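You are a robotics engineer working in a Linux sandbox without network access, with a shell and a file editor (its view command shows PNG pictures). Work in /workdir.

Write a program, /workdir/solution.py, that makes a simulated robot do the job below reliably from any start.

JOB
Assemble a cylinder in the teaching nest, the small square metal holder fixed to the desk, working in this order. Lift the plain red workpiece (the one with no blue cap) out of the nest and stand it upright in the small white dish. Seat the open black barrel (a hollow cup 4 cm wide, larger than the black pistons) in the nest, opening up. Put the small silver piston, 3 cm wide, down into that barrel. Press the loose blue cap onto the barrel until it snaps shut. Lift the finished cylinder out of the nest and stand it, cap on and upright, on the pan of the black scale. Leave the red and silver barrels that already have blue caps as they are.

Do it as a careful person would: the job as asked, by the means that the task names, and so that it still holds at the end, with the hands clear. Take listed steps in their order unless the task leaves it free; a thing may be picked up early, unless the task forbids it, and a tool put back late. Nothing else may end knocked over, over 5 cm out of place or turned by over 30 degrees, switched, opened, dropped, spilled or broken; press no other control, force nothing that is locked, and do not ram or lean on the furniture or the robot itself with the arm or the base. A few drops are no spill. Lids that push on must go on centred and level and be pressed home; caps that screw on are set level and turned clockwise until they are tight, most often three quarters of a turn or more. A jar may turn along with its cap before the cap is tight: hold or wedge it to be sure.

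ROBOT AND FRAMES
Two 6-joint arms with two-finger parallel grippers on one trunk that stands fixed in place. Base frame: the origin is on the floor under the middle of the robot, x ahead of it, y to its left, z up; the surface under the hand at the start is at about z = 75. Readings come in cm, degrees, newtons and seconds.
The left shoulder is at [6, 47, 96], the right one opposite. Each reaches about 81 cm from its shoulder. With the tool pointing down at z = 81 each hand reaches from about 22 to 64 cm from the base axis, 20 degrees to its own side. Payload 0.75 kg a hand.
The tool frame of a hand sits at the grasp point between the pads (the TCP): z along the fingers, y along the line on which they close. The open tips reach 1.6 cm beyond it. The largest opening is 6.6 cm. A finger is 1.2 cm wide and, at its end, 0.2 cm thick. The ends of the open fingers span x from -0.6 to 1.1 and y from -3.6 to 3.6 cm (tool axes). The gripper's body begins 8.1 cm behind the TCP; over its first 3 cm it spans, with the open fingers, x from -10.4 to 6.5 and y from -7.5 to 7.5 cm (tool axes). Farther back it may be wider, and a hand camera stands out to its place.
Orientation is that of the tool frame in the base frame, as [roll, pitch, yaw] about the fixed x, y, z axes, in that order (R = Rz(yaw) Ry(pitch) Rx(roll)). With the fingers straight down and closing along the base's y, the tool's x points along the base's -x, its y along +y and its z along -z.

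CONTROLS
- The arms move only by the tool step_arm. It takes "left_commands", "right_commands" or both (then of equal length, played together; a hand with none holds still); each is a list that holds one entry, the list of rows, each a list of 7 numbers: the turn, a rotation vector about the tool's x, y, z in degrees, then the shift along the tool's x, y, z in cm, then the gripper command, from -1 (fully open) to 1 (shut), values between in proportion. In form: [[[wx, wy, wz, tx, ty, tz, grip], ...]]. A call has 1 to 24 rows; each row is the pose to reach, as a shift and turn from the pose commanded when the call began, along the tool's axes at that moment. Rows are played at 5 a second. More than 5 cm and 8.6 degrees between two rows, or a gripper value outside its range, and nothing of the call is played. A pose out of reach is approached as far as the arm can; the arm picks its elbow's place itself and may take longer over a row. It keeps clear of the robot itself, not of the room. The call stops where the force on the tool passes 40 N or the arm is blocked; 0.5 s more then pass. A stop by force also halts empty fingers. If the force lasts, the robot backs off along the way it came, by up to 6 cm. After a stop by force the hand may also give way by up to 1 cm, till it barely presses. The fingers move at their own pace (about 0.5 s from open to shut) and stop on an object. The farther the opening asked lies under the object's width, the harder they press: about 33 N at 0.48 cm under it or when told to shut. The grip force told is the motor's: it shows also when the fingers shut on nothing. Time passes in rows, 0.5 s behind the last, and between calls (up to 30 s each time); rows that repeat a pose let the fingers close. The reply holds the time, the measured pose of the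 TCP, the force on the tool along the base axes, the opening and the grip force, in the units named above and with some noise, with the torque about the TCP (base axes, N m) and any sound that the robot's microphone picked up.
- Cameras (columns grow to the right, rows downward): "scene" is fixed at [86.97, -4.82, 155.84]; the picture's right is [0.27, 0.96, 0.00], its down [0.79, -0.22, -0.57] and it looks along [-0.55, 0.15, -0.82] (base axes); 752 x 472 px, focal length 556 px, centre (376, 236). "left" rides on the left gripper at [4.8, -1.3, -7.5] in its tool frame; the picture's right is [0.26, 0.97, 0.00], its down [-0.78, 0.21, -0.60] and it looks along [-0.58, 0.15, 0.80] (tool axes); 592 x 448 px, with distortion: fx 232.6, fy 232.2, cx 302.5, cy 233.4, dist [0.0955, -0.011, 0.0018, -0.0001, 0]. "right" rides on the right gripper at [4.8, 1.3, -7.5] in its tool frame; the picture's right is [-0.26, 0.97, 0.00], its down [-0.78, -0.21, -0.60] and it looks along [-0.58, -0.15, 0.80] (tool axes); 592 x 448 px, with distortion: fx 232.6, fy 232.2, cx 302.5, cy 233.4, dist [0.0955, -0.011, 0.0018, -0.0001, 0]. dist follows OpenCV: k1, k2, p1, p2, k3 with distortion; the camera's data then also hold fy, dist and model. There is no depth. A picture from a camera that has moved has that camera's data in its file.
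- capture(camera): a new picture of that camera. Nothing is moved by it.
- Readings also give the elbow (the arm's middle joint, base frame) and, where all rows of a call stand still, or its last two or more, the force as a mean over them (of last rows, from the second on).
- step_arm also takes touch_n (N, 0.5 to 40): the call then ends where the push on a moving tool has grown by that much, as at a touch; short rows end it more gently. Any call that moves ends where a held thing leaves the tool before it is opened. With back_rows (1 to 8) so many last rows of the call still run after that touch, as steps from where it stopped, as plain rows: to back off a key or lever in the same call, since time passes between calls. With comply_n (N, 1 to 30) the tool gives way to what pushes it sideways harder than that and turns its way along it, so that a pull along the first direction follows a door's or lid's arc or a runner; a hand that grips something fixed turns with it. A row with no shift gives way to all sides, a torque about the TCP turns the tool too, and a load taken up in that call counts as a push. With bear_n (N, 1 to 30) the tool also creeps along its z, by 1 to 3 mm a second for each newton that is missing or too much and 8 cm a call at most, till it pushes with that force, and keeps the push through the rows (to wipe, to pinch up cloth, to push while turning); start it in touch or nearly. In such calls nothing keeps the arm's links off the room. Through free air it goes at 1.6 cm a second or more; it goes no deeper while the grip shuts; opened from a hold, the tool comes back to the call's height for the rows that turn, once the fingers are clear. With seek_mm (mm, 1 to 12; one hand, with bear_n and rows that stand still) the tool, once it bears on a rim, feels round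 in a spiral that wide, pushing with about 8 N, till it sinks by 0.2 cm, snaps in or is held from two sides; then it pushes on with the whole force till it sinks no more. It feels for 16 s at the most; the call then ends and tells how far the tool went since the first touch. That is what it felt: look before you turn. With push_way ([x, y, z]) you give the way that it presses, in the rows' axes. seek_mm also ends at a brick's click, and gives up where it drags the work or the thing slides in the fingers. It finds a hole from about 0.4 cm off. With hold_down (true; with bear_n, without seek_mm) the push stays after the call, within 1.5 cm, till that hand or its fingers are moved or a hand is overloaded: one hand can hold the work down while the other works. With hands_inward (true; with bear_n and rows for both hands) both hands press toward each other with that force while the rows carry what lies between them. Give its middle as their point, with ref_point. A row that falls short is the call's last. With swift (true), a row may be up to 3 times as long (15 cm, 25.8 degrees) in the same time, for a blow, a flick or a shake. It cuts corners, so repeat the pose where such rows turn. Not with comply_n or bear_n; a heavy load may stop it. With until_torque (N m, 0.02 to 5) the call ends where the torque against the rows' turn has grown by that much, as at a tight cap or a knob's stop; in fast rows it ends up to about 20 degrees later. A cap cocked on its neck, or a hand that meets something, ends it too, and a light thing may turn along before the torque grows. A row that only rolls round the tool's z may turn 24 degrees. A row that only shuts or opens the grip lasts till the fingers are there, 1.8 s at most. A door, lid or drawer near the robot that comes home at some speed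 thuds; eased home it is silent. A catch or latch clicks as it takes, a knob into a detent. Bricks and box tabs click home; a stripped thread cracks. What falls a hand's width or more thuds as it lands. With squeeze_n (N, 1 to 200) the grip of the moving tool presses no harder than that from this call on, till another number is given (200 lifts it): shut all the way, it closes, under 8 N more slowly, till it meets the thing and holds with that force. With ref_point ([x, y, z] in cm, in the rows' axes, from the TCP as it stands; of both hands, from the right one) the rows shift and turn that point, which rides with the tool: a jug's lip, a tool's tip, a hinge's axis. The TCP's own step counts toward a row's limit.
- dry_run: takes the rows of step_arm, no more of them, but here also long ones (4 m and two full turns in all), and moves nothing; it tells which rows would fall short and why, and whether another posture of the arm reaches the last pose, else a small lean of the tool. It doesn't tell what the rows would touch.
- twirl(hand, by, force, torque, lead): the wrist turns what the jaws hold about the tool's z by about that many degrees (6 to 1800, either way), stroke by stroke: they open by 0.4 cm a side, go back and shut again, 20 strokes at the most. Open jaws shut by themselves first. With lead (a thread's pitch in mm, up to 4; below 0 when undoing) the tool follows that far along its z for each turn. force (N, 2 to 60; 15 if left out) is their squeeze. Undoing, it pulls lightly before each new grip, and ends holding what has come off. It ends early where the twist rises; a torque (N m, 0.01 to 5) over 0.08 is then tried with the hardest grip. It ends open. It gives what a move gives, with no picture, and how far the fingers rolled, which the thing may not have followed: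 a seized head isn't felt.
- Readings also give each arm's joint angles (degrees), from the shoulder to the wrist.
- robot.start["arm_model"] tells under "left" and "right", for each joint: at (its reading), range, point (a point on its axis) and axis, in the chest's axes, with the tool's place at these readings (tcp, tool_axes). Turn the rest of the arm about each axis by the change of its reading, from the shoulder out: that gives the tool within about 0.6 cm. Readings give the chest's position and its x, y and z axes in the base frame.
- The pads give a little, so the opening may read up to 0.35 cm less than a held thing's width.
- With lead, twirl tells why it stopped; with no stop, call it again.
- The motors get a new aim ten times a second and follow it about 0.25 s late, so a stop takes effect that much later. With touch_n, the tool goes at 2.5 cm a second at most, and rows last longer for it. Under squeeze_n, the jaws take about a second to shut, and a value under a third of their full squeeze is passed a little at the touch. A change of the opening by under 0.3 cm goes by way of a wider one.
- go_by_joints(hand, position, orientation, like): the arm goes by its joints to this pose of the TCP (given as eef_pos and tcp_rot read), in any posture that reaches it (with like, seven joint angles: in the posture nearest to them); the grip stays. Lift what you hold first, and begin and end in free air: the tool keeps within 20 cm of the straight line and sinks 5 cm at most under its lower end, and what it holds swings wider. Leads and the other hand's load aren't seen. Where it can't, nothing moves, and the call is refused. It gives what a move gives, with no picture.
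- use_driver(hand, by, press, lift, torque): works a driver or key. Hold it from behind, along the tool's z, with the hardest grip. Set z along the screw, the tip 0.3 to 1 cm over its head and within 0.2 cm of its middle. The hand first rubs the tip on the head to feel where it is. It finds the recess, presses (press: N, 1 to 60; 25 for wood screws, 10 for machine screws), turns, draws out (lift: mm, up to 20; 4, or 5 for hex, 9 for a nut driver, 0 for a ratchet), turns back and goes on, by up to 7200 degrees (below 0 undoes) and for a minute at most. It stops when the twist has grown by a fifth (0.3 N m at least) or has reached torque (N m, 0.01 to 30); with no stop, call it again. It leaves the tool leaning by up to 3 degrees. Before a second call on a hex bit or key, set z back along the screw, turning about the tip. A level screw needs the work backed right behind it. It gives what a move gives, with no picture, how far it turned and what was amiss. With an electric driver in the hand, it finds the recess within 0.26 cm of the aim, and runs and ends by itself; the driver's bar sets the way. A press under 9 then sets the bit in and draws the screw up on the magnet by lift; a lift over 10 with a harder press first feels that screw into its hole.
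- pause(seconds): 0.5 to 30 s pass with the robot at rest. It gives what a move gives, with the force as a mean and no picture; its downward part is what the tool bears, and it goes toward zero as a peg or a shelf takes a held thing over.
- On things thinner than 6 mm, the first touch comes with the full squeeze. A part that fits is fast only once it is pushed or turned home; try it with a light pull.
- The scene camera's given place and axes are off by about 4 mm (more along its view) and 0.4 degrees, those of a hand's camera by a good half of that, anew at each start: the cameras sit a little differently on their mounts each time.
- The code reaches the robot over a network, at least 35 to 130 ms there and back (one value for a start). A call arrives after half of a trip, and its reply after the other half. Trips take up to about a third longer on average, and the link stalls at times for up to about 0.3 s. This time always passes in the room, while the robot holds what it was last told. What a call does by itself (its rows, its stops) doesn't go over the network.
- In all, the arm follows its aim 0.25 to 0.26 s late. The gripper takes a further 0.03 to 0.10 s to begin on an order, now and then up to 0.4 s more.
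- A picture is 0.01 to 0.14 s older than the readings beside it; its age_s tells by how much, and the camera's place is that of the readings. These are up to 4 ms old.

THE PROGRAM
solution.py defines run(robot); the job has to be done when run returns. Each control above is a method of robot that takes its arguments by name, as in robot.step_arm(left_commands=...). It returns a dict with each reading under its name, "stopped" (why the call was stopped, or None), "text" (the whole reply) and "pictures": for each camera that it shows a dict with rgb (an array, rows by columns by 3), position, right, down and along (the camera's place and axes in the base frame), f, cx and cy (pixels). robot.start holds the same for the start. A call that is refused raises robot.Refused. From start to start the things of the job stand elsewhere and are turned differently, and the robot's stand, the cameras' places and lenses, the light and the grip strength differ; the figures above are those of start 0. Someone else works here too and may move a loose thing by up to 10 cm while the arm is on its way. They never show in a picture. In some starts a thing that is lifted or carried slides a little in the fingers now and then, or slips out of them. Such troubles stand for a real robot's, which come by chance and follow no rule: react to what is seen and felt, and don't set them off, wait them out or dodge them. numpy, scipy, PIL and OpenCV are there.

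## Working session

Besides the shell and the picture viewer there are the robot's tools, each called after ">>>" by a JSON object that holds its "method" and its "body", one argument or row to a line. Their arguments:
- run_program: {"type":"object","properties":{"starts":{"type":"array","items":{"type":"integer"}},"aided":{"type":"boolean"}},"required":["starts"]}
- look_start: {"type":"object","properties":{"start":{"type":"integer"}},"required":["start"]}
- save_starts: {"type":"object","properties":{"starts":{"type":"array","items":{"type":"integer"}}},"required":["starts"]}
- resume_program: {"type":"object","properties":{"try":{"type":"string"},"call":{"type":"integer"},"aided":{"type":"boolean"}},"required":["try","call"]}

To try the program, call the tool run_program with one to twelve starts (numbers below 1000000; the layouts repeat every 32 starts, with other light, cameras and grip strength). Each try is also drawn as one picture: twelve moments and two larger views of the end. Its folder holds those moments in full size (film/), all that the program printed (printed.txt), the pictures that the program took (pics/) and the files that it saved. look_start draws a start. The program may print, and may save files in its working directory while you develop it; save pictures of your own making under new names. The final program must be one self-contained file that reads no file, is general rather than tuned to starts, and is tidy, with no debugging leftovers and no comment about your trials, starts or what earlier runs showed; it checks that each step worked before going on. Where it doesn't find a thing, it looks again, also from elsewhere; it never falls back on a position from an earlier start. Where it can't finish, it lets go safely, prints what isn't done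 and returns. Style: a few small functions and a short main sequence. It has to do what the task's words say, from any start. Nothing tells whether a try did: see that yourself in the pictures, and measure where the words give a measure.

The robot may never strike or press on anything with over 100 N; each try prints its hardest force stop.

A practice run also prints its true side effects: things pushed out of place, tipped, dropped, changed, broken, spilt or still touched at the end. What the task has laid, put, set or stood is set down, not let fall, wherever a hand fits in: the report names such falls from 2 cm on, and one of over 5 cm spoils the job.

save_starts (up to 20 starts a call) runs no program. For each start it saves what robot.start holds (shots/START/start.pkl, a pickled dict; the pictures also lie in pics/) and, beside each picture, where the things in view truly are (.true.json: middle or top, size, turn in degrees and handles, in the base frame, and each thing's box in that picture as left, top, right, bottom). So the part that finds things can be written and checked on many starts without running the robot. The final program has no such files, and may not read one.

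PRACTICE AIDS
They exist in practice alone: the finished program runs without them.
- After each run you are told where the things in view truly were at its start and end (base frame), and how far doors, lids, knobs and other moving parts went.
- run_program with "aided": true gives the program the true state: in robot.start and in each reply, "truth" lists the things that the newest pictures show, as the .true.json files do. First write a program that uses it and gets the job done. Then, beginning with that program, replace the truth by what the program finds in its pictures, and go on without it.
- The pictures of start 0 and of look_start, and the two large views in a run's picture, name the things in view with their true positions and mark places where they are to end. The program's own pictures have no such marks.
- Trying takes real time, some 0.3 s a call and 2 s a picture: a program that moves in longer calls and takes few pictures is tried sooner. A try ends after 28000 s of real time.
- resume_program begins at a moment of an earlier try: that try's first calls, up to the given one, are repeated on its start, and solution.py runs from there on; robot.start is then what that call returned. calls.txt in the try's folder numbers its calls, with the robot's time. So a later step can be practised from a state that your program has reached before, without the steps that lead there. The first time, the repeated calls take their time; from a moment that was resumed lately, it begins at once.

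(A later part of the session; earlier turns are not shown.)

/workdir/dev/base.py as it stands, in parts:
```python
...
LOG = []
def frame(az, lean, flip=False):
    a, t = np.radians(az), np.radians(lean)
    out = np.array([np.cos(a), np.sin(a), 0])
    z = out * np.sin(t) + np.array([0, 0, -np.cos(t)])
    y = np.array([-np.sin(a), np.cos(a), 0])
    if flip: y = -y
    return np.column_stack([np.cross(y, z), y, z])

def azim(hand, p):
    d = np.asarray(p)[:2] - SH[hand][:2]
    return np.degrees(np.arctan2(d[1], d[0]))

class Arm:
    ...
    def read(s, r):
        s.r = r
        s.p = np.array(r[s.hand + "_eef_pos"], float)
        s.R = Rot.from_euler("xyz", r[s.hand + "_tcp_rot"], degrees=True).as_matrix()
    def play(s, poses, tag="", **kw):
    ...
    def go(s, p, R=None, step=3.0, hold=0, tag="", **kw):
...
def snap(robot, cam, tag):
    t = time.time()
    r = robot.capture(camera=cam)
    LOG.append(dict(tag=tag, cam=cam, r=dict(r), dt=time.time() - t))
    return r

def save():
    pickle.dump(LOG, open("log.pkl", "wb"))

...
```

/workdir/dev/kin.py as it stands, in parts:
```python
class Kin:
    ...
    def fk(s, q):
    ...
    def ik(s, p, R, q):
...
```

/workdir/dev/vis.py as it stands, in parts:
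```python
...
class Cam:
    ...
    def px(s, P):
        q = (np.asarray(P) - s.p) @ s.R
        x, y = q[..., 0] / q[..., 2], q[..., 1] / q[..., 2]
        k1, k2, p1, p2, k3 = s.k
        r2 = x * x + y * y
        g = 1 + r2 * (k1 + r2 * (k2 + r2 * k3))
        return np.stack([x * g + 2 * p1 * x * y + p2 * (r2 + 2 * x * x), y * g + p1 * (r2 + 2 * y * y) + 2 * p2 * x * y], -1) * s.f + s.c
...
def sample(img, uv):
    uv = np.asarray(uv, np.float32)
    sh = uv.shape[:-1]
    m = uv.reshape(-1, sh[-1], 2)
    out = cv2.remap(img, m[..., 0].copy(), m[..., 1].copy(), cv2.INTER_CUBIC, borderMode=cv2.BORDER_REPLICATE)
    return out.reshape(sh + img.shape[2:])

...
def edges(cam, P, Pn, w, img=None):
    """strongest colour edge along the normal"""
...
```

View /workdir/tmp/z.png

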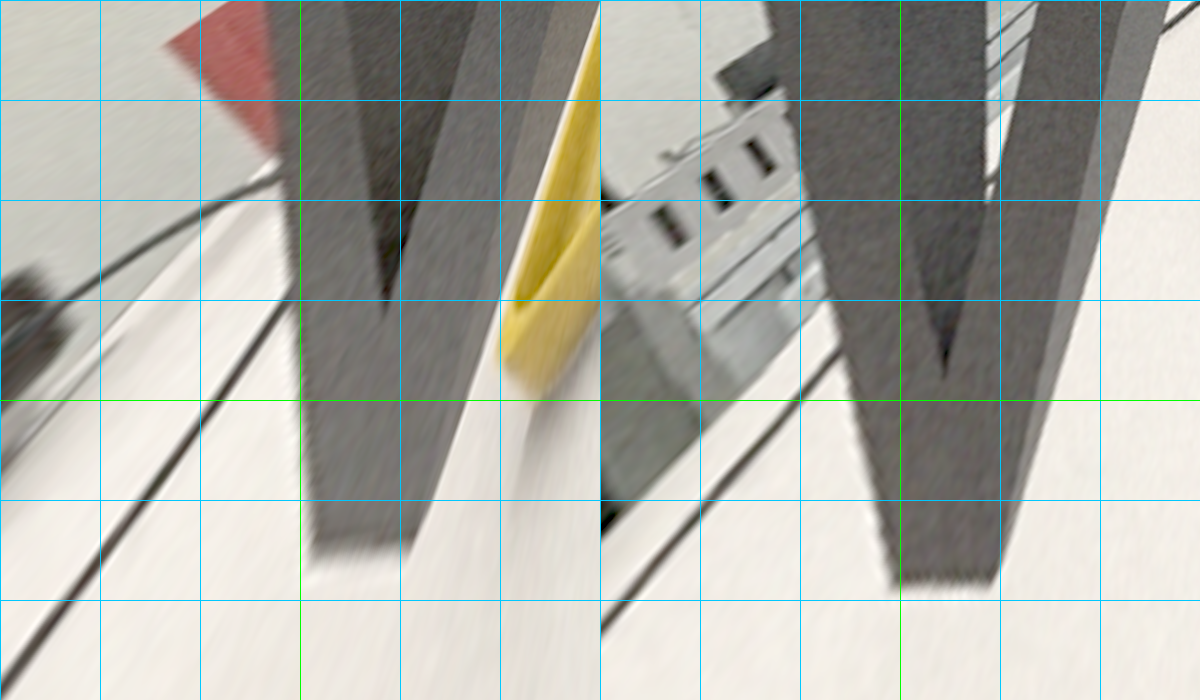

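```bash
cd /workdir && cat > dev/e2.py <<'E'
def run(robot):
    np.set_printoptions(suppress=True, linewidth=200)
    nest = np.array([48.5, -1.5, 78.8])
    a = Arm(robot, "right"); K = Kin(robot.start, "right")
    R = frame(azim("right", nest), 35)
    a.go(nest + [0, 0, 16], R)
    p = nest + [0, 0, 10]
    r = robot.go_by_joints(hand="right", position=list(p), orientation=list(Rot.from_matrix(R).as_euler("xyz", degrees=True)), like=a.r["right_joint angles"])
    print(r["text"]); a.read(r); a.cp, a.cR = p, R
    q = K.ik(p, R, np.array(r["right_joint angles"])[K.IDX])
    def rep(tag):
        qr = K.ik(a.p, a.R, q)
        print(tag, a.r["clock"], qr.round(2), "lag", (K.ik(a.cp, a.cR, q) - qr).round(2), a.r["right_ft_force"])
    rep("gbj")
    for k in range(4):
        a.play([(a.cp, a.cR)] * 10, "still"); rep("still")
    snap(robot, "right", "j")
    for j, d in ((0, 0.1), (1, 0.4), (2, 0.25), (3, 0.2), (4, 0.2), (5, 0.2)):
        qq = q.copy()
        for s in [1] * 6 + [0] + [-1] * 12 + [0] + [1] * 6:
            qq[j] += s * d
            a.play([K.fk(qq)[:2]] * (1 if s else 15), f"j{j}"); rep(f"j{j} {s}")
            if j in (0, 3, 4, 5) and (s == 0 or len(LOG) % 3 == 0): snap(robot, "right", f"j{j}")
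    print(robot.dry_run(right_commands=[[[0, 0, 0, 0, 0, 30, -1]]]))
    save()
E
cat dev/base.py dev/kin.py dev/e2.py > solution.py
```

```text
(no output)
```

>>> {"method": "run_program", "body": {
  "starts": [5],
  "aided": true
}}

```text
start 5: the program ran to its end; ended at 168 s after 214 calls; force stops 0; side effects: none; picture: runs/003_start5/film.png
truly, at the start (base frame, cm): red workpiece middle [48.5, -1.5, 80.0], turned -90.0 degrees; white weighing dish top [32.9, 2.2, 75.2], turned -94.0 degrees; black cylinder barrel middle [56.8, -17.6, 76.2], turned -97.0 degrees; teaching nest on the desk top [48.5, -1.5, 78.8], turned -90.0 degrees; silver piston middle [59.7, -3.5, 76.4], turned -90.0 degrees; black cylinder barrel top [56.8, -17.6, 75.3], turned -97.0 degrees; parts scale pan top [58.8, 18.0, 76.8], turned -90.0 degrees; blue barrel cap middle [50.0, -19.0, 77.8], turned -90.0 degrees; red cylinder barrel middle [50.0, -19.0, 76.2], turned -90.0 degrees; blue barrel cap middle [50.0, -11.0, 77.8], turned -90.0 degrees; white weighing dish middle [32.9, 2.2, 75.6], turned -94.0 degrees; parts scale tare button middle [48.4, 12.5, 76.9], slid to -0.0 (shut 0.0, open 0.2); grey workpiece pallet middle [54.5, -35.0, 75.6], turned -90.0 degrees; silver cylinder barrel middle [50.0, -11.0, 76.2], turned -90.0 degrees; marker pen middle [54.0, 5.0, 75.9], turned -2.0 degrees; parts scale middle [57.0, 18.0, 75.9], turned -90.0 degrees
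truly, at the end (base frame, cm): red workpiece middle [48.5, -1.5, 80.0], turned -90.0 degrees; white weighing dish top [32.9, 2.2, 75.2], turned -94.0 degrees; black cylinder barrel middle [56.8, -17.6, 76.2], turned -97.0 degrees; teaching nest on the desk top [48.5, -1.5, 78.8], turned -90.0 degrees; silver piston middle [59.7, -3.5, 76.4], turned -90.0 degrees; black cylinder barrel top [56.8, -17.6, 75.3], turned -97.0 degrees; parts scale pan top [58.8, 18.0, 76.8], turned -90.0 degrees; blue barrel cap middle [50.0, -11.0, 77.8], turned -90.0 degrees; marker pen middle [54.0, 5.0, 75.9], turned -2.0 degrees; silver cylinder barrel middle [50.0, -11.0, 76.2], turned -90.0 degrees; parts scale tare button middle [48.4, 12.5, 76.9], slid to -0.0 (shut 0.0, open 0.2); yellow piston tray middle [62.0, -6.0, 75.8], turned -90.0 degrees; blue barrel cap middle [50.0, -19.0, 77.8], turned -90.0 degrees; black piston middle [64.3, -3.5, 76.4], turned -90.0 degrees; white weighing dish middle [32.9, 2.2, 75.6], turned -94.0 degrees; red cylinder barrel middle [50.0, -19.0, 76.2], turned -90.0 degrees
truly, parts that move: parts scale tare button slides from 0 (shut) to 2 (open) mm: -0 at the start, -0 to -0 on the way, -0 at the end
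2.3, 1.2]
{'stopped': None, 'text': 'right hand would fall short: row 1 (row 1: joint 2 at its end (1 is at the shoulder); short by 15.2 cm and 0.0 degrees; no clear posture reaches the last pose from here)', 'right hand would fall short': 'row 1 (row 1: joint 2 at its end (1 is at the shoulder); short by 15.2 cm and 0.0 degrees; no clear posture reaches the last pose from here)', 'truth': [{'name': 'red workpiece', 'centre': [48.5, -1.5, 80.0], 'size': [4.0, 4.0, 2.5], 'yaw': -90.0, 'tilt': 0, 'foot_top_z': [78.8, 81.3]}, {'name': 'white weighing dish', 'top': [32.9, 2.2, 75.2], 'size': [5.8, 5.8], 'yaw': -94.0}, {'name': 'black cylinder barrel', 'centre': [56.8, -17.6, 76.2], 'size': [4.0, 4.0, 2.5], 'yaw': -97.0, 'tilt': 0, 'foot_top_z': [75.0, 77.5]}, {'name': 'teaching nest on the desk', 'top': [48.5, -1.5, 78.8], 'size': [4.6, 4.6], 'yaw': -90.0}, {'name': 'silver piston', 'centre': [59.7, -3.5, 76.4], 'size': [3.0, 3.0, 2.0], 'yaw': -90.0, 'tilt': 0, 'foot_top_z': [75.4, 77.4]}, {'name': 'black cylinder barrel', 'top': [56.8, -17.6, 75.3], 'size': [3.0, 3.0], 'yaw': -97.0}, {'name': 'parts scale pan', 'top': [58.8, 18.0, 76.8], 'size': [14.6, 14.0], 'yaw': -90.0}, {'name': 'blue barrel cap', 'centre': [50.0, -11.0, 77.8], 'size': [3.9, 3.9, 1.1], 'yaw': -90.0, 'tilt': 0, 'foot_top_z': [77.2, 78.3]}, {'name': 'marker pen', 'centre': [54.0, 5.0, 75.9], 'size': [13.5, 2.0, 1.8], 'yaw': -2.0, 'tilt': 0, 'foot_top_z': [75.0, 76.8]}, {'name': 'silver cylinder barrel', 'centre': [50.0, -11.0, 76.2], 'size': [4.0, 4.0, 2.5], 'yaw': -90.0, 'tilt': 0, 'foot_top_z': [75.0, 77.5]}, {'name': 'parts scale tare button', 'centre': [48.4, 12.5, 76.9], 'handles': [[48.4, 12.5, 77.1]], 'moves': 'slides', 'axis': [0.0, 0.0, -1.0], 'now': -0.0, 'shut_open': [0.0, 0.2]}, {'name': 'yellow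 piston tray', 'centre': [62.0, -6.0, 75.8], 'size': [12.0, 11.0, 1.6], 'yaw': -90.0, 'tilt': 0, 'foot_top_z': [75.0, 76.6]}, {'name': 'blue barrel cap', 'centre': [50.0, -19.0, 77.8], 'size': [3.9, 3.9, 1.1], 'yaw': -90.0, 'tilt': 0, 'foot_top_z': [77.2, 78.3]}, {'name': 'black piston', 'centre': [64.3, -3.5, 76.4], 'size': [3.0, 3.0, 2.0], 'yaw': -90.0, 'tilt': 0, 'foot_top_z': [75.4, 77.4]}, {'name': 'white weighing dish', 'centre': [32.9, 2.2, 75.6], 'size': [7.0, 7.0, 1.2], 'yaw': -94.0, 'tilt': 0, 'foot_top_z': [75.0, 76.2]}, {'name': 'red cylinder barrel', 'centre': [50.0, -19.0, 76.2], 'size': [4.0, 4.0, 2.5], 'yaw': -90.0, 'tilt': 0, 'foot_top_z': [75.0, 77.5]}], 'pictures': {}}
```

```bash
cd /workdir && cat > tmp/a5.py <<'E'
import sys; sys.path.insert(0,'/workdir/dev')
from vis import *
exec(open('/workdir/dev/kin.py').read())
np.set_printoptions(suppress=True,linewidth=200)
st=pickle.load(open('/workdir/shots/5/start.pkl','rb'))
K=Kin(st,'right')
L=pickle.load(open('/workdir/runs/003_start5/log.pkl','rb'))
rows={}
for l in L:
    if 'cp' in l:
        r=l['r']; q=np.array(r['right_joint angles'])[K.IDX]
        p=np.array(r['right_eef_pos']); R=Rot.from_euler('xyz',r['right_tcp_rot'],degrees=True).as_matrix()
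        qr=K.ik(p,R,q); qc=K.ik(l['cp'],l['cR'],q)
        if l['tag']=='still': print(r['clock'],(qc-qr).round(2),p)
        elif l['tag'][:1]=='j': rows.setdefault(int(l['tag'][1]),[]).append((qc-qr))
for j,v in rows.items():
    v=np.array(v); print(j,v[:,j].round(2)); print('   others first/last',v[0].round(2),v[-1].round(2))
# true motion from pictures: rotation+translation residual by feature flow
ref=None
for l in L:
    if 'cp' in l: last=l
    if l.get('cam'):
        c=Cam(l['r']['pictures']['right']); g=cv2.cvtColor(c.pic['rgb'],cv2.COLOR_RGB2GRAY)
        if ref is None:
            ref=(c,g); P=np.array([[59.7,-3.5,76],[64.3,-3.5,76],[64.3,-8.5,76],[48.5,-1.5,81.3],[48.4,12.5,77]]); u0=c.px(P).astype('float32'); continue
        u=c.px(P).astype('float32')
        u1,_,_=cv2.calcOpticalFlowPyrLK(ref[1],g,u0.copy(),u.copy(),winSize=(41,41),maxLevel=1,flags=cv2.OPTFLOW_USE_INITIAL_FLOW)
        j=int(l['tag'][1]); q=np.array(last['r']['right_joint angles'])[K.IDX]
        print(l['tag'],q[j],(u1-u)[[0,2,4]].round(1).ravel())
E
python3 tmp/a5.py
```

```text
6.1 [ 0.06 -0.38 -0.11 -0.11 -0.31  0.18] [48.4  -1.67 88.25]
8.6 [ 0.06 -0.45 -0.17 -0.11 -0.18  0.18] [48.4  -1.67 88.16]
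11.2 [ 0.06 -0.48 -0.19 -0.11 -0.22  0.18] [48.38 -1.69 88.1 ]
13.8 [ 0.06 -0.49 -0.3  -0.11 -0.11  0.19] [48.37 -1.71 88.04]
0 [ 0.16  0.15  0.2   0.22  0.13  0.13  0.11  0.01 -0.07 -0.16 -0.26 -0.25 -0.21 -0.23 -0.25 -0.13 -0.14 -0.1  -0.19 -0.15 -0.06  0.04  0.14  0.17  0.18  0.24]
   others first/last [ 0.16 -0.55 -0.2  -0.11 -0.25  0.19] [ 0.24 -0.88 -0.09  0.09 -0.33  0.  ]
1 [-0.5  -0.18 -0.28 -0.28 -0.25 -0.33 -0.29 -0.72 -1.14 -1.54 -2.   -2.29 -2.67 -2.98 -3.08 -3.06 -2.85 -2.81 -2.96 -2.85 -2.37 -2.02 -1.61 -1.19 -0.77 -0.52]
   others first/last [ 0.15 -0.5  -0.16  0.18 -0.14 -0.16] [-0.03 -0.52 -0.22  0.32  0.05 -0.09]
2 [ 0.05 -0.2  -0.3  -0.14 -0.02 -0.06 -0.22 -0.43 -0.47 -0.41 -0.28 -0.08 -0.42 -0.6  -0.48 -0.22 -0.46 -0.6  -0.3  -0.08  0.16 -0.21 -0.16 -0.23 -0.28 -0.25]
   others first/last [-0.03 -0.61  0.05 -0.2   0.01  0.18] [-0.02 -0.96 -0.25  0.25  0.21 -0.27]
3 [ 0.31  0.52  0.26  0.36  0.24  0.12 -0.   -0.21 -0.25 -0.16 -0.36  0.4   0.2  -0.37 -0.49 -0.69  0.05  0.08 -0.17  0.05  0.25  0.43  0.28  0.26 -0.08  0.24]
   others first/last [-0.01 -0.94 -0.33  0.31  0.17 -0.48] [-0.05 -1.04 -0.37  0.24  0.11  0.05]
4 [-0.02  0.15  0.08  0.3   0.15  0.35  0.25  0.08 -0.26 -0.47 -0.32 -0.53 -0.49 -0.74 -0.51 -0.55 -0.47 -0.71 -0.45 -0.39 -0.18 -0.13 -0.19 -0.15  0.05  0.07]
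   others first/last [-0.01 -1.04 -0.34 -0.42 -0.02  0.55] [ 0.04 -1.2  -0.07 -0.09  0.07  0.15]
5 [ 0.37  0.36  0.56  0.39  0.39  0.21  0.41  0.21 -0.18 -0.19 -0.01 -0.19 -0.08 -0.11 -0.31  0.26  0.07  0.26 -0.32 -0.35 -0.15  0.05 -0.13  0.1   0.28 -0.08]
   others first/last [ 0.05 -1.2  -0.1  -0.1   0.1   0.37] [ 0.   -1.29 -0.11  0.05 -0.1  -0.08]
j0 47.0 [ 0.3 -0.   0.1 -0.2  0.2 -0.2]
j0 47.3 [ 0.  -0.1  0.1 -0.1  0.1 -0.3]
j0 47.4 [ 0.1 -0.4  0.  -0.6  0.1 -0.5]
j0 47.4 [-0.  -0.5 -0.2 -0.8 -0.  -0.6]
j0 47.4 [-0.  -0.5 -0.  -0.6  0.1 -0.5]
j0 47.2 [-0.1 -0.1 -0.  -0.2 -0.3 -0.1]
j0 47.0 [ 0.1 -0.2 -0.2 -0.4 -0.2 -0.2]
j0 46.7 [ 0.3 -0.1 -0.  -0.6 -0.3 -0.2]
j0 46.6 [ 0.3  0.4 -0.1 -0.1 -0.3  0.3]
j0 46.5 [ 0.4  0.3  0.  -0.2 -0.3  0.3]
j0 46.5 [ 0.5  0.5 -0.1 -0.3 -0.5  0.3]
j0 46.6 [ 0.1  0.3 -0.4 -0.2 -0.5  0.2]
j3 0.3 [ 0.4  0.  -0.2 -0.6  0.1 -0.4]
j3 0.7 [ 0.2  0.1 -0.3 -0.3 -0.  -0.4]
j3 1.1 [ 0.5  0.1 -0.1 -0.5  0.2 -0.6]
j3 1.0 [ 0.6  0.1 -0.1 -0.7  0.  -0.6]
j3 0.9 [ 0.5 -0.  -0.1 -0.6  0.1 -0.6]
j3 -0.1 [ 0.3  0.4 -0.3 -0.3 -0.3 -0. ]
j3 0.0 [ 0.4  0.1  0.2 -0.3 -0.2 -0.3]
j3 -0.9 [-0.1  0.2 -0.4 -0.6 -0.8  0. ]
j3 -1.1 [ 0.1  0.2  0.  -0.2 -0.6  0.1]
j3 -1.1 [ 0.1  0.2 -0.  -0.1 -0.6  0.1]
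j3 -0.9 [-0.1  0.1 -0.3 -0.4 -0.7  0. ]
j3 -0.1 [-0.2 -0.2 -0.4 -0.5 -0.3 -0.5]
j4 33.6 [-0.1 -0.3 -0.7 -0.9 -0.2 -0.9]
j4 34.0 [ 0.   0.2 -0.8 -0.6 -0.4 -0.5]
j4 34.3 [ 0.1  0.5 -0.8 -0.5 -0.5 -0.6]
j4 34.3 [ 0.2  0.6 -0.8 -0.6 -0.5 -0.5]
j4 34.4 [ 0.3  0.5 -0.6 -0.6 -0.2 -0.5]
j4 34.1 [ 0.2  0.4 -0.6 -0.6 -0.3 -0.3]
j4 33.8 [ 0.4  0.2 -0.1 -0.6 -0.2 -0.3]
j4 33.4 [ 0.3  0.   0.2 -0.1  0.2 -0.3]
j4 33.1 [ 0.4 -0.3  0.2 -0.6  0.  -0.2]
j4 32.7 [ 0.3 -0.4  0.4 -0.2  0.2 -0.3]
j4 32.7 [ 0.2 -0.5  0.2 -0.4  0.2 -0.3]
j4 33.0 [ 0.6 -0.3  0.3 -0.4  0.5 -0.5]
j4 33.1 [ 0.4 -0.3  0.1 -0.6  0.3 -0.5]
j5 -0.1 [ 0.2  0.   0.1 -0.3 -0.4 -0.2]
j5 0.2 [ 0.2  0.3 -0.2 -0.4 -0.4 -0.2]
j5 0.5 [ 0.4  0.2 -0.2 -0.4 -0.2 -0.3]
j5 0.9 [ 0.5  0.6 -0.2 -0.3 -0.1 -0. ]
j5 0.9 [ 0.6  0.5 -0.3 -0.4 -0.2 -0.1]
j5 0.4 [ 0.4  0.3 -0.3 -0.6 -0.2 -0.4]
j5 -0.1 [ 0.2  0.  -0.3 -0.5 -0.2 -0.5]
j5 -0.2 [ 0.1  0.  -0.3 -0.5 -0.3 -0.5]
j5 -0.8 [-0.2 -0.  -0.5 -0.5 -0.4 -0.5]
j5 -1.0 [-0.2  0.1 -0.2 -0.2 -0.5 -0.3]
j5 -1.0 [-0.2 -0.1 -0.3 -0.3 -0.4 -0.4]
j5 -0.6 [ 0.1 -0.  -0.1 -0.5 -0.6 -0.4]
j5 -0.4 [ 0.2  0.1 -0.2 -0.4 -0.2 -0.4]
```

```bash
cd /workdir
cat > tmp/a6.py <<'E'
import sys; sys.path.insert(0,'/workdir/dev')
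from vis import *
out=[]
for h in ('left','right'):
    ims=[pickle.load(open(f'/workdir/shots/{i}/start.pkl','rb'))['pictures'][h]['rgb'].astype('float32') for i in range(20)]
    med=np.percentile(ims,60,axis=0)
    d=pickle.load(open(f'/workdir/shots/0/start.pkl','rb')); c=Cam(d['pictures'][h])
    p=np.array(d[h+'_eef_pos']); R=Rot.from_euler('xyz',d[h+'_tcp_rot'],degrees=True).as_matrix()
    print(h,R.T@(c.p-p),[ (round(pickle.load(open(f'/workdir/shots/{i}/start.pkl','rb'))['pictures'][h]['f'],1)) for i in range(20)])
    for i in (0,3,7):
        d=pickle.load(open(f'/workdir/shots/{i}/start.pkl','rb')); c=Cam(d['pictures'][h])
        p=np.array(d[h+'_eef_pos']); R=Rot.from_euler('xyz',d[h+'_tcp_rot'],degrees=True).as_matrix()
        print('   ',(R.T@(c.p-p)).round(2),(R.T@c.R)[:,2].round(3),c.c,c.k,c.rgb.shape)
        im=cv2.resize((255*(c.rgb[120:300,160:460,::-1]/255)**0.5).astype('uint8'),None,fx=2,fy=2,interpolation=cv2.INTER_CUBIC)
        for y in (-3.3,3.3):
            P=np.array([[-1.1,y,-2],[-.2,y,1.6],[.8,y,1.6],[1.7,y,-2]])
            cv2.polylines(im,[((c.px(p+P@R.T)-[160,120]+.5)*2*16-8).astype('int32')],False,(0,255,0),1,cv2.LINE_AA,4)
        out.append(im)
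cv2.imwrite('/workdir/tmp/z.png',np.vstack([np.hstack(out[:3]),np.hstack(out[3:])]))
E
python3 tmp/a6.py
```

```text
left [ 4.86314718 -1.33978182 -7.51228888] [232.6, 232.6, 232.6, 232.6, 232.6, 232.6, 232.6, 232.6, 232.6, 232.6, 232.6, 232.6, 232.6, 232.6, 232.6, 232.6, 232.6, 232.6, 232.6, 232.6]
    [ 4.86 -1.34 -7.51] [-0.576  0.154  0.803] [302.5 233.4] [ 0.0955 -0.011   0.0018 -0.0001  0.    ] (448, 592, 3)
    [ 4.74 -1.19 -7.53] [-0.577  0.152  0.803] [302.5 233.4] [ 0.0955 -0.011   0.0018 -0.0001  0.    ] (448, 592, 3)
    [ 4.76 -1.18 -7.51] [-0.577  0.153  0.802] [302.5 233.4] [ 0.0955 -0.011   0.0018 -0.0001  0.    ] (448, 592, 3)
right [ 4.73341412  1.21576553 -7.50764976] [232.6, 232.6, 232.6, 232.6, 232.6, 232.6, 232.6, 232.6, 232.6, 232.6, 232.6, 232.6, 232.6, 232.6, 232.6, 232.6, 232.6, 232.6, 232.6, 232.6]
    [ 4.73  1.22 -7.51] [-0.577 -0.152  0.803] [302.5 233.4] [ 0.0955 -0.011   0.0018 -0.0001  0.    ] (448, 592, 3)
    [ 4.8   1.27 -7.52] [-0.575 -0.154  0.803] [302.5 233.4] [ 0.0955 -0.011   0.0018 -0.0001  0.    ] (448, 592, 3)
    [ 4.81  1.27 -7.51] [-0.576 -0.152  0.803] [302.5 233.4] [ 0.0955 -0.011   0.0018 -0.0001  0.    ] (448, 592, 3)
```

View /workdir/tmp/z.png

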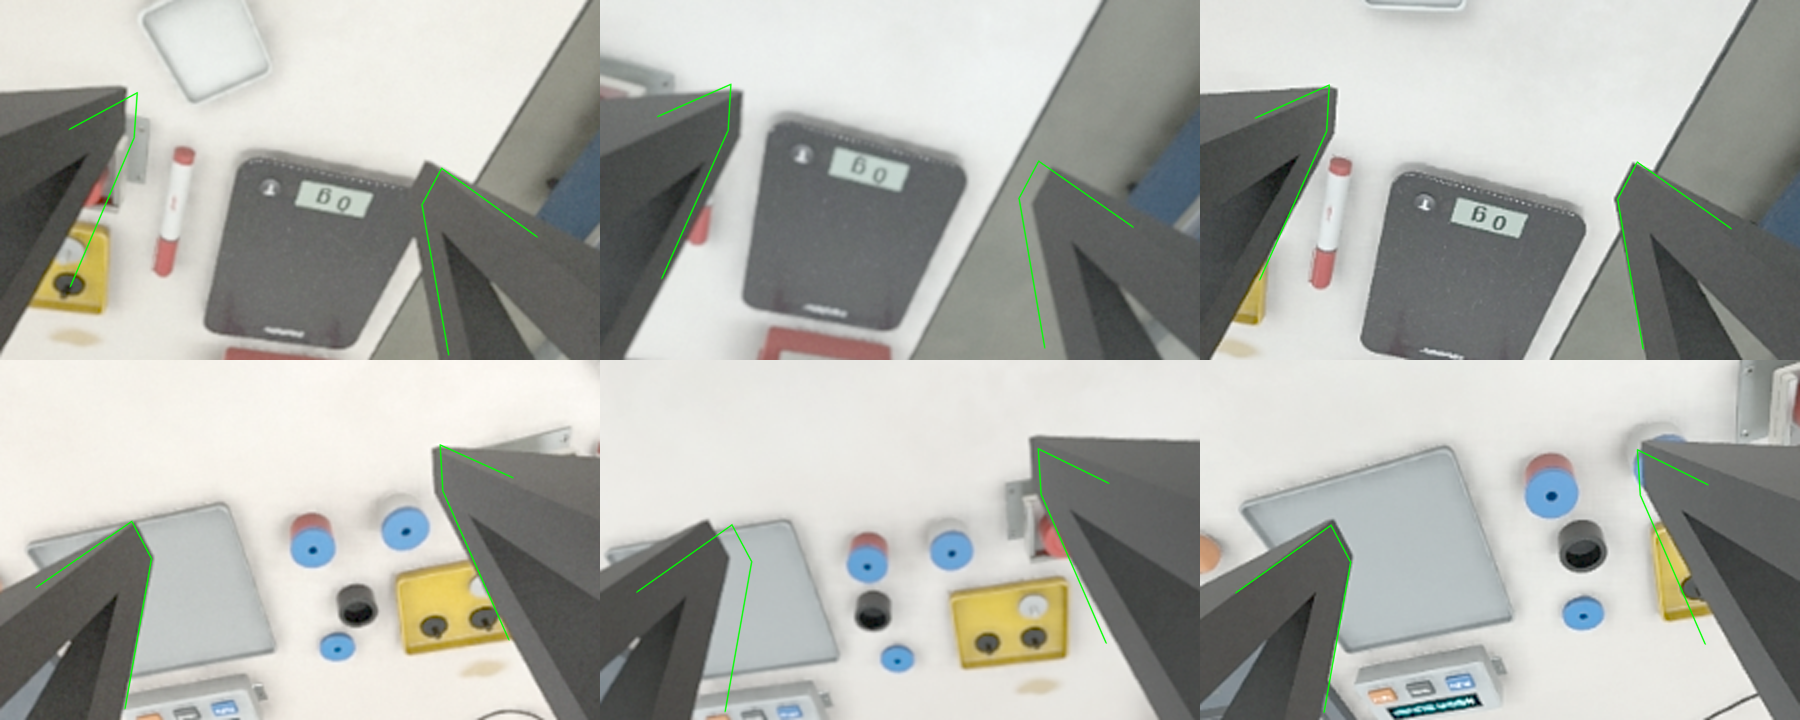

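```bash
cd /workdir && cat > tmp/a7.py <<'E'
import sys; sys.path.insert(0,'/workdir/dev')
from vis import *
np.set_printoptions(suppress=True,linewidth=200)
cams=[]
for h in ('left','right'):
    for i in range(20):
        d=pickle.load(open(f'/workdir/shots/{i}/start.pkl','rb')); c=Cam(d['pictures'][h])
        s=1 if h=='right' else -1
        c.p=np.array([4.8,1.3*s,-7.5]); c.R=np.array([[-0.2569*s,-0.7764,-0.5755],[0.9664,-0.205*s,-0.1549*s],[0.0023*s,-0.596,0.803]])
        c.g=np.minimum(cv2.GaussianBlur(c.rgb.max(2),(0,0),0.5),255)
        cams.append(c)
def model(m):
    x0,x1,a,b,t0,k,a2=m; P=[];T=[]
    for s in (-1,1):
        for p,q,n in (([x0-3*a,s*(3.3+3*b),-1.4],[x0,s*3.3,1.6],14),([x0,s*3.3,1.6],[x1,s*3.3,1.6],10),([x1,s*(3.3+t0),1.6],[x1+2.5*a2,s*(3.3+t0+2.5*k),-0.9],14)):
            p,q=np.array(p),np.array(q); u=np.linspace(.12,.88,n)[:,None]
            P.append(p+(q-p)*u); T.append(np.tile((q-p)*s,(n,1)))
    return np.vstack(P),np.vstack(T)
m=np.array([-.2,.8,.25,0,.1,.3,.25]); X=np.zeros((len(cams),3))
P,T=model(m)
G=np.stack(np.meshgrid(*[np.arange(-.6,.61,.06)]*3),-1).reshape(-1,3)
for i,c in enumerate(cams):
    a=c.px(P); t=c.px(P+T*.01)-a; n=np.c_[t[:,1],-t[:,0]]; n/=np.linalg.norm(n,axis=1)[:,None]
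    u=c.px(P[None]-G[:,None]); f=np.log(c.g+20)
    sc=np.clip(sample(f,u+2*n)-sample(f,u-2*n),-.7,.7).mean(1)
    X[i]=G[np.argmax(abs(sc))]
for w in (4,3,2,1.5):
    P,T=model(m); obs=[]
    for i,c in enumerate(cams):
        e,n,g=edges(c,P-X[i],P-X[i]+T*.01,w,c.g); obs.append((e,n,g>50))
    def res(x):
        P,_=model(x[:7]); XX=x[7:].reshape(-1,3)
        return np.concatenate([((c.px(P-XX[i])-obs[i][0])*obs[i][1]).sum(1)*obs[i][2] for i,c in enumerate(cams)]+[XX.mean(0)*30,[(x[0]+x[1]-.6)*100,(x[2]-x[6])*100]])
    s=least_squares(res,np.r_[m,X.ravel()],loss='cauchy',f_scale=.5,max_nfev=12); m=s.x[:7]; X=s.x[7:].reshape(-1,3)
print(m.round(3),np.percentile(abs(s.fun),[50,80,90])); print(X.std(0),X.mean(0),abs(X).max(0),X[:20].mean(0),X[20:].mean(0)); print([int(o[2].sum()) for o in obs])
E
python3 tmp/a7.py
```

```text
[-0.18   0.78   0.368  0.102  0.288  0.44   0.196] [0.05312904 0.16683087 0.24378925]
[0.15139075 0.13831004 0.24372096] [-0.02440499  0.01076543 -0.0680967 ] [0.38655843 0.35167278 0.53155796] [ 0.01906084  0.03618996 -0.08434058] [-0.06787083 -0.01465911 -0.05185281]
[47, 43, 46, 32, 36, 50, 34, 52, 38, 42, 38, 57, 38, 51, 38, 36, 46, 54, 52, 37, 68, 69, 65, 67, 71, 70, 68, 67, 73, 66, 64, 71, 49, 69, 71, 66, 71, 67, 65, 71]
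```

```bash
cd /workdir && sed -i 's/x0,x1,a,b,t0,k,a2=m; P/x0,x1,a,b,t0,k,a2=m; a2=a; x1=.6-x0; P/; s/XX.mean(0)\*30/np.tile(XX.mean(0),30)*3/' tmp/a7.py && sed -i 's/for w in (4,3,2,1.5)/for w in (4,3,3,2,2,1.5)/' tmp/a7.py && python3 tmp/a7.py
```

```text
[-0.119  0.719  0.32   0.085  0.698  0.072  0.32 ] [0.07030831 0.22392513 0.34864019]
[0.15226374 0.13775256 0.24214046] [ 0.06039959  0.01354711 -0.08701806] [0.36805348 0.36502718 0.52905613] [ 0.10967943  0.04606796 -0.12162486] [ 0.01111975 -0.01897373 -0.05241126]
[45, 43, 47, 32, 37, 50, 33, 53, 38, 46, 38, 56, 37, 50, 48, 35, 46, 55, 52, 30, 67, 69, 63, 64, 72, 67, 69, 70, 75, 66, 60, 70, 46, 70, 70, 64, 69, 67, 62, 74]
```

```bash
cd /workdir && sed -i 's/m=np.array(\[-.2,.8,.25,0,.1,.3,.25\])/m=np.array([-.2,.8,.25,0,.1,.45,.25])/' tmp/a7.py && cat >> tmp/a7.py <<'E'
out=[]
P,T=model(m)
for i in (0,3,7,20,23,27):
    c=cams[i]
    im=cv2.resize((255*(c.rgb[120:300,160:460,::-1]/255)**0.5).astype('uint8'),None,fx=2,fy=2,interpolation=cv2.INTER_CUBIC)
    for q in c.px(P-X[i]): cv2.circle(im,tuple(((q-[160,120]+.5)*2-.5).round().astype(int)),1,(0,255,0),-1)
    out.append(im)
cv2.imwrite('/workdir/tmp/z.png',np.vstack([np.hstack(out[:3]),np.hstack(out[3:])]))
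E
python3 tmp/a7.py
```

```text
[-0.12   0.72   0.32   0.084  0.695  0.073  0.32 ] [0.07172627 0.2252091  0.34709558]
[0.15363772 0.13773012 0.24621412] [ 0.06124624  0.01412761 -0.09003856] [0.36738305 0.36557922 0.53070998] [ 0.11191445  0.047294   -0.12789928] [ 0.01057804 -0.01903878 -0.05217784]
[45, 43, 47, 32, 37, 40, 33, 53, 38, 47, 38, 56, 37, 50, 48, 35, 45, 55, 52, 30, 67, 69, 63, 64, 72, 67, 69, 71, 75, 66, 60, 70, 46, 70, 70, 64, 70, 67, 62, 74]
```

View /workdir/tmp/z.png

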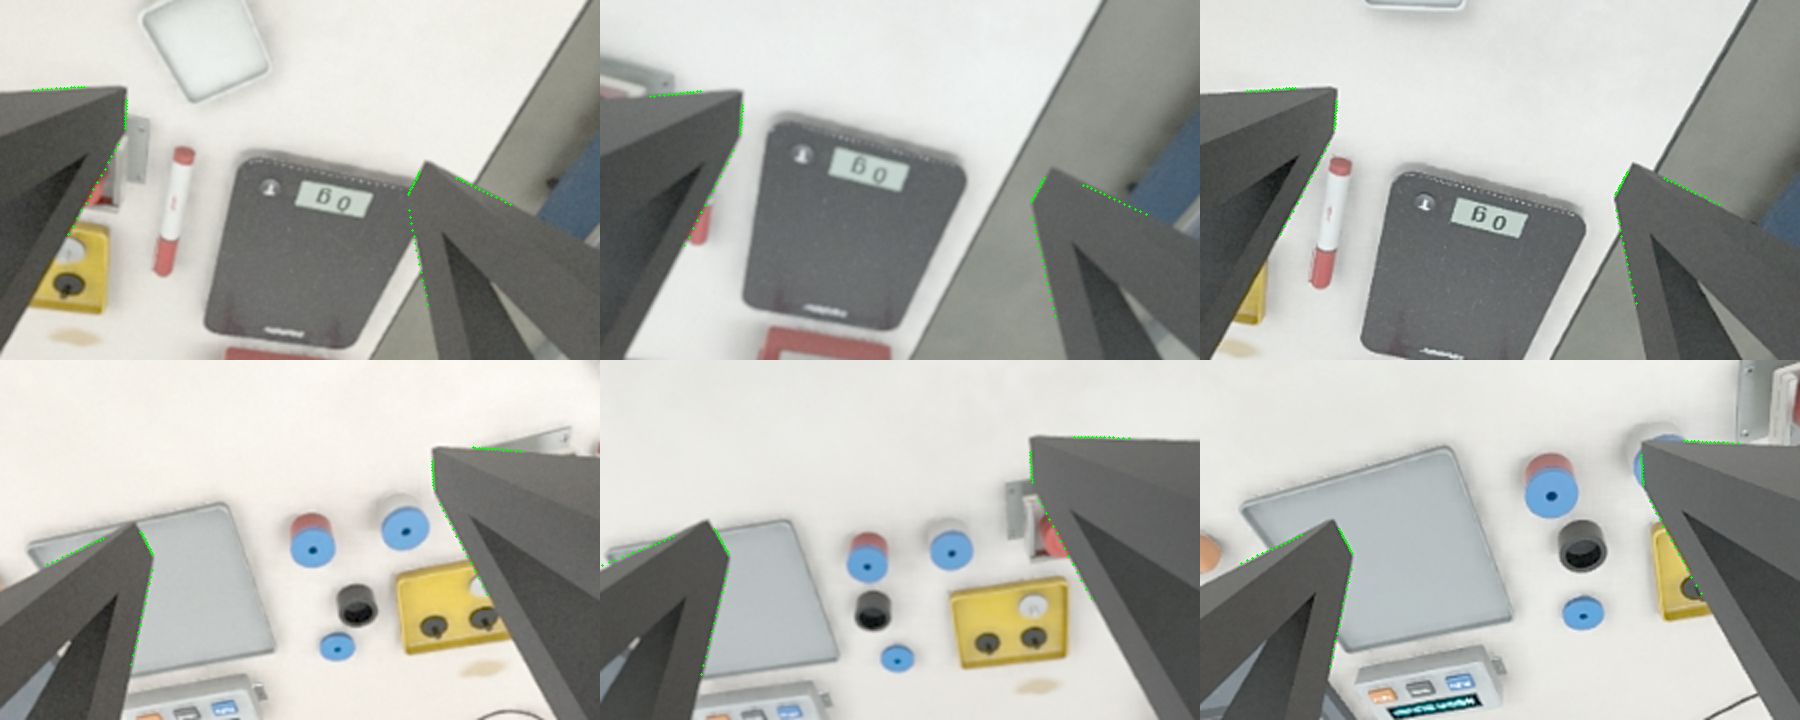

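```bash
cd /workdir && python3 - <<'E'
s=open('tmp/a7.py').read()
s=s.replace("a2=a; x1=.6-x0; ","")
s=s.replace("np.tile(XX.mean(0),30)*3,[(x[0]+x[1]-.6)*100,(x[2]-x[6])*100]","np.tile(XX.mean(0)[:1],200)*3")
s=s.replace("max_nfev=12","max_nfev=25")
open('tmp/a7.py','w').write(s)
E
python3 tmp/a7.py
```

```text
[-0.159  0.805  0.367  0.102  0.276  0.448  0.194] [0.04799829 0.15591782 0.23769195]
[0.15268764 0.13740483 0.24853678] [-0.          0.01235843 -0.07690574] [0.36577367 0.35572169 0.5319978 ] [ 0.04723078  0.03955508 -0.10225604] [-0.04723079 -0.01483822 -0.05155544]
[47, 43, 46, 32, 36, 50, 33, 52, 38, 42, 38, 57, 38, 51, 47, 36, 46, 54, 53, 37, 67, 69, 65, 67, 71, 71, 68, 67, 73, 66, 64, 71, 49, 69, 71, 66, 71, 67, 64, 71]
```

```bash
cd /workdir && cat > tmp/a8.py <<'E'
import sys; sys.path.insert(0,'/workdir/dev')
from vis import *
exec(open('/workdir/dev/kin.py').read())
np.set_printoptions(suppress=True,linewidth=200)
st=pickle.load(open('/workdir/shots/5/start.pkl','rb'))
K=Kin(st,'right')
for run,skip in (('002',0),('003',1)):
    L=pickle.load(open(f'/workdir/runs/{run}_start5/log.pkl','rb'))
    T=[];G=[]
    for l in L[skip:]:
        if 'cp' in l:
            r=l['r']; q=np.array(r['right_joint angles'])[K.IDX]
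            p=np.array(r['right_eef_pos']); R=Rot.from_euler('xyz',r['right_tcp_rot'],degrees=True).as_matrix()
            qr=K.ik(p,R,q); qc=K.ik(l['cp'],l['cR'],q); J=np.degrees(K.fk(qr)[2])
            T.append(J.T@np.r_[np.array(r['right_ft_force'])/100,r['right_wrist_torque']]); G.append(qc-qr)
    T=np.array(T);G=np.array(G)
    for j in range(6):
        c=np.polyfit(G[:,j],T[:,j],1); print(run,j,'Nm/deg',c.round(3),'zero at',round(-c[1]/c[0],2),'res deg',round(np.std(T[:,j]-np.polyval(c,G[:,j]))/abs(c[0]),2),'range',G[:,j].min().round(2),G[:,j].max().round(2))
E
python3 tmp/a8.py
```

```text
002 0 Nm/deg [-2.317 -0.136] zero at -0.06 res deg 0.14 range -0.26 0.38
002 1 Nm/deg [-1.738 -0.888] zero at -0.51 res deg 1.18 range -2.64 1.01
002 2 Nm/deg [-4.246  0.542] zero at 0.13 res deg 0.52 range -1.61 1.24
002 3 Nm/deg [-0.013 -0.007] zero at -0.55 res deg 4.25 range -0.43 1.25
002 4 Nm/deg [2.496 0.702] zero at -0.28 res deg 0.65 range -1.2 0.72
002 5 Nm/deg [0.052 0.01 ] zero at -0.19 res deg 0.96 range -1.01 0.43
003 0 Nm/deg [-1.542 -0.032] zero at -0.02 res deg 0.28 range -0.26 0.24
003 1 Nm/deg [-1.679 -2.096] zero at -1.25 res deg 0.64 range -3.08 -0.18
003 2 Nm/deg [-3.499 -0.328] zero at -0.09 res deg 0.59 range -0.6 0.16
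003 3 Nm/deg [-0.063 -0.003] zero at -0.05 res deg 1.11 range -0.69 0.52
003 4 Nm/deg [-2.51   0.031] zero at 0.01 res deg 0.41 range -0.74 0.35
003 5 Nm/deg [ 0.002 -0.   ] zero at 0.11 res deg 25.37 range -0.64 0.56
```

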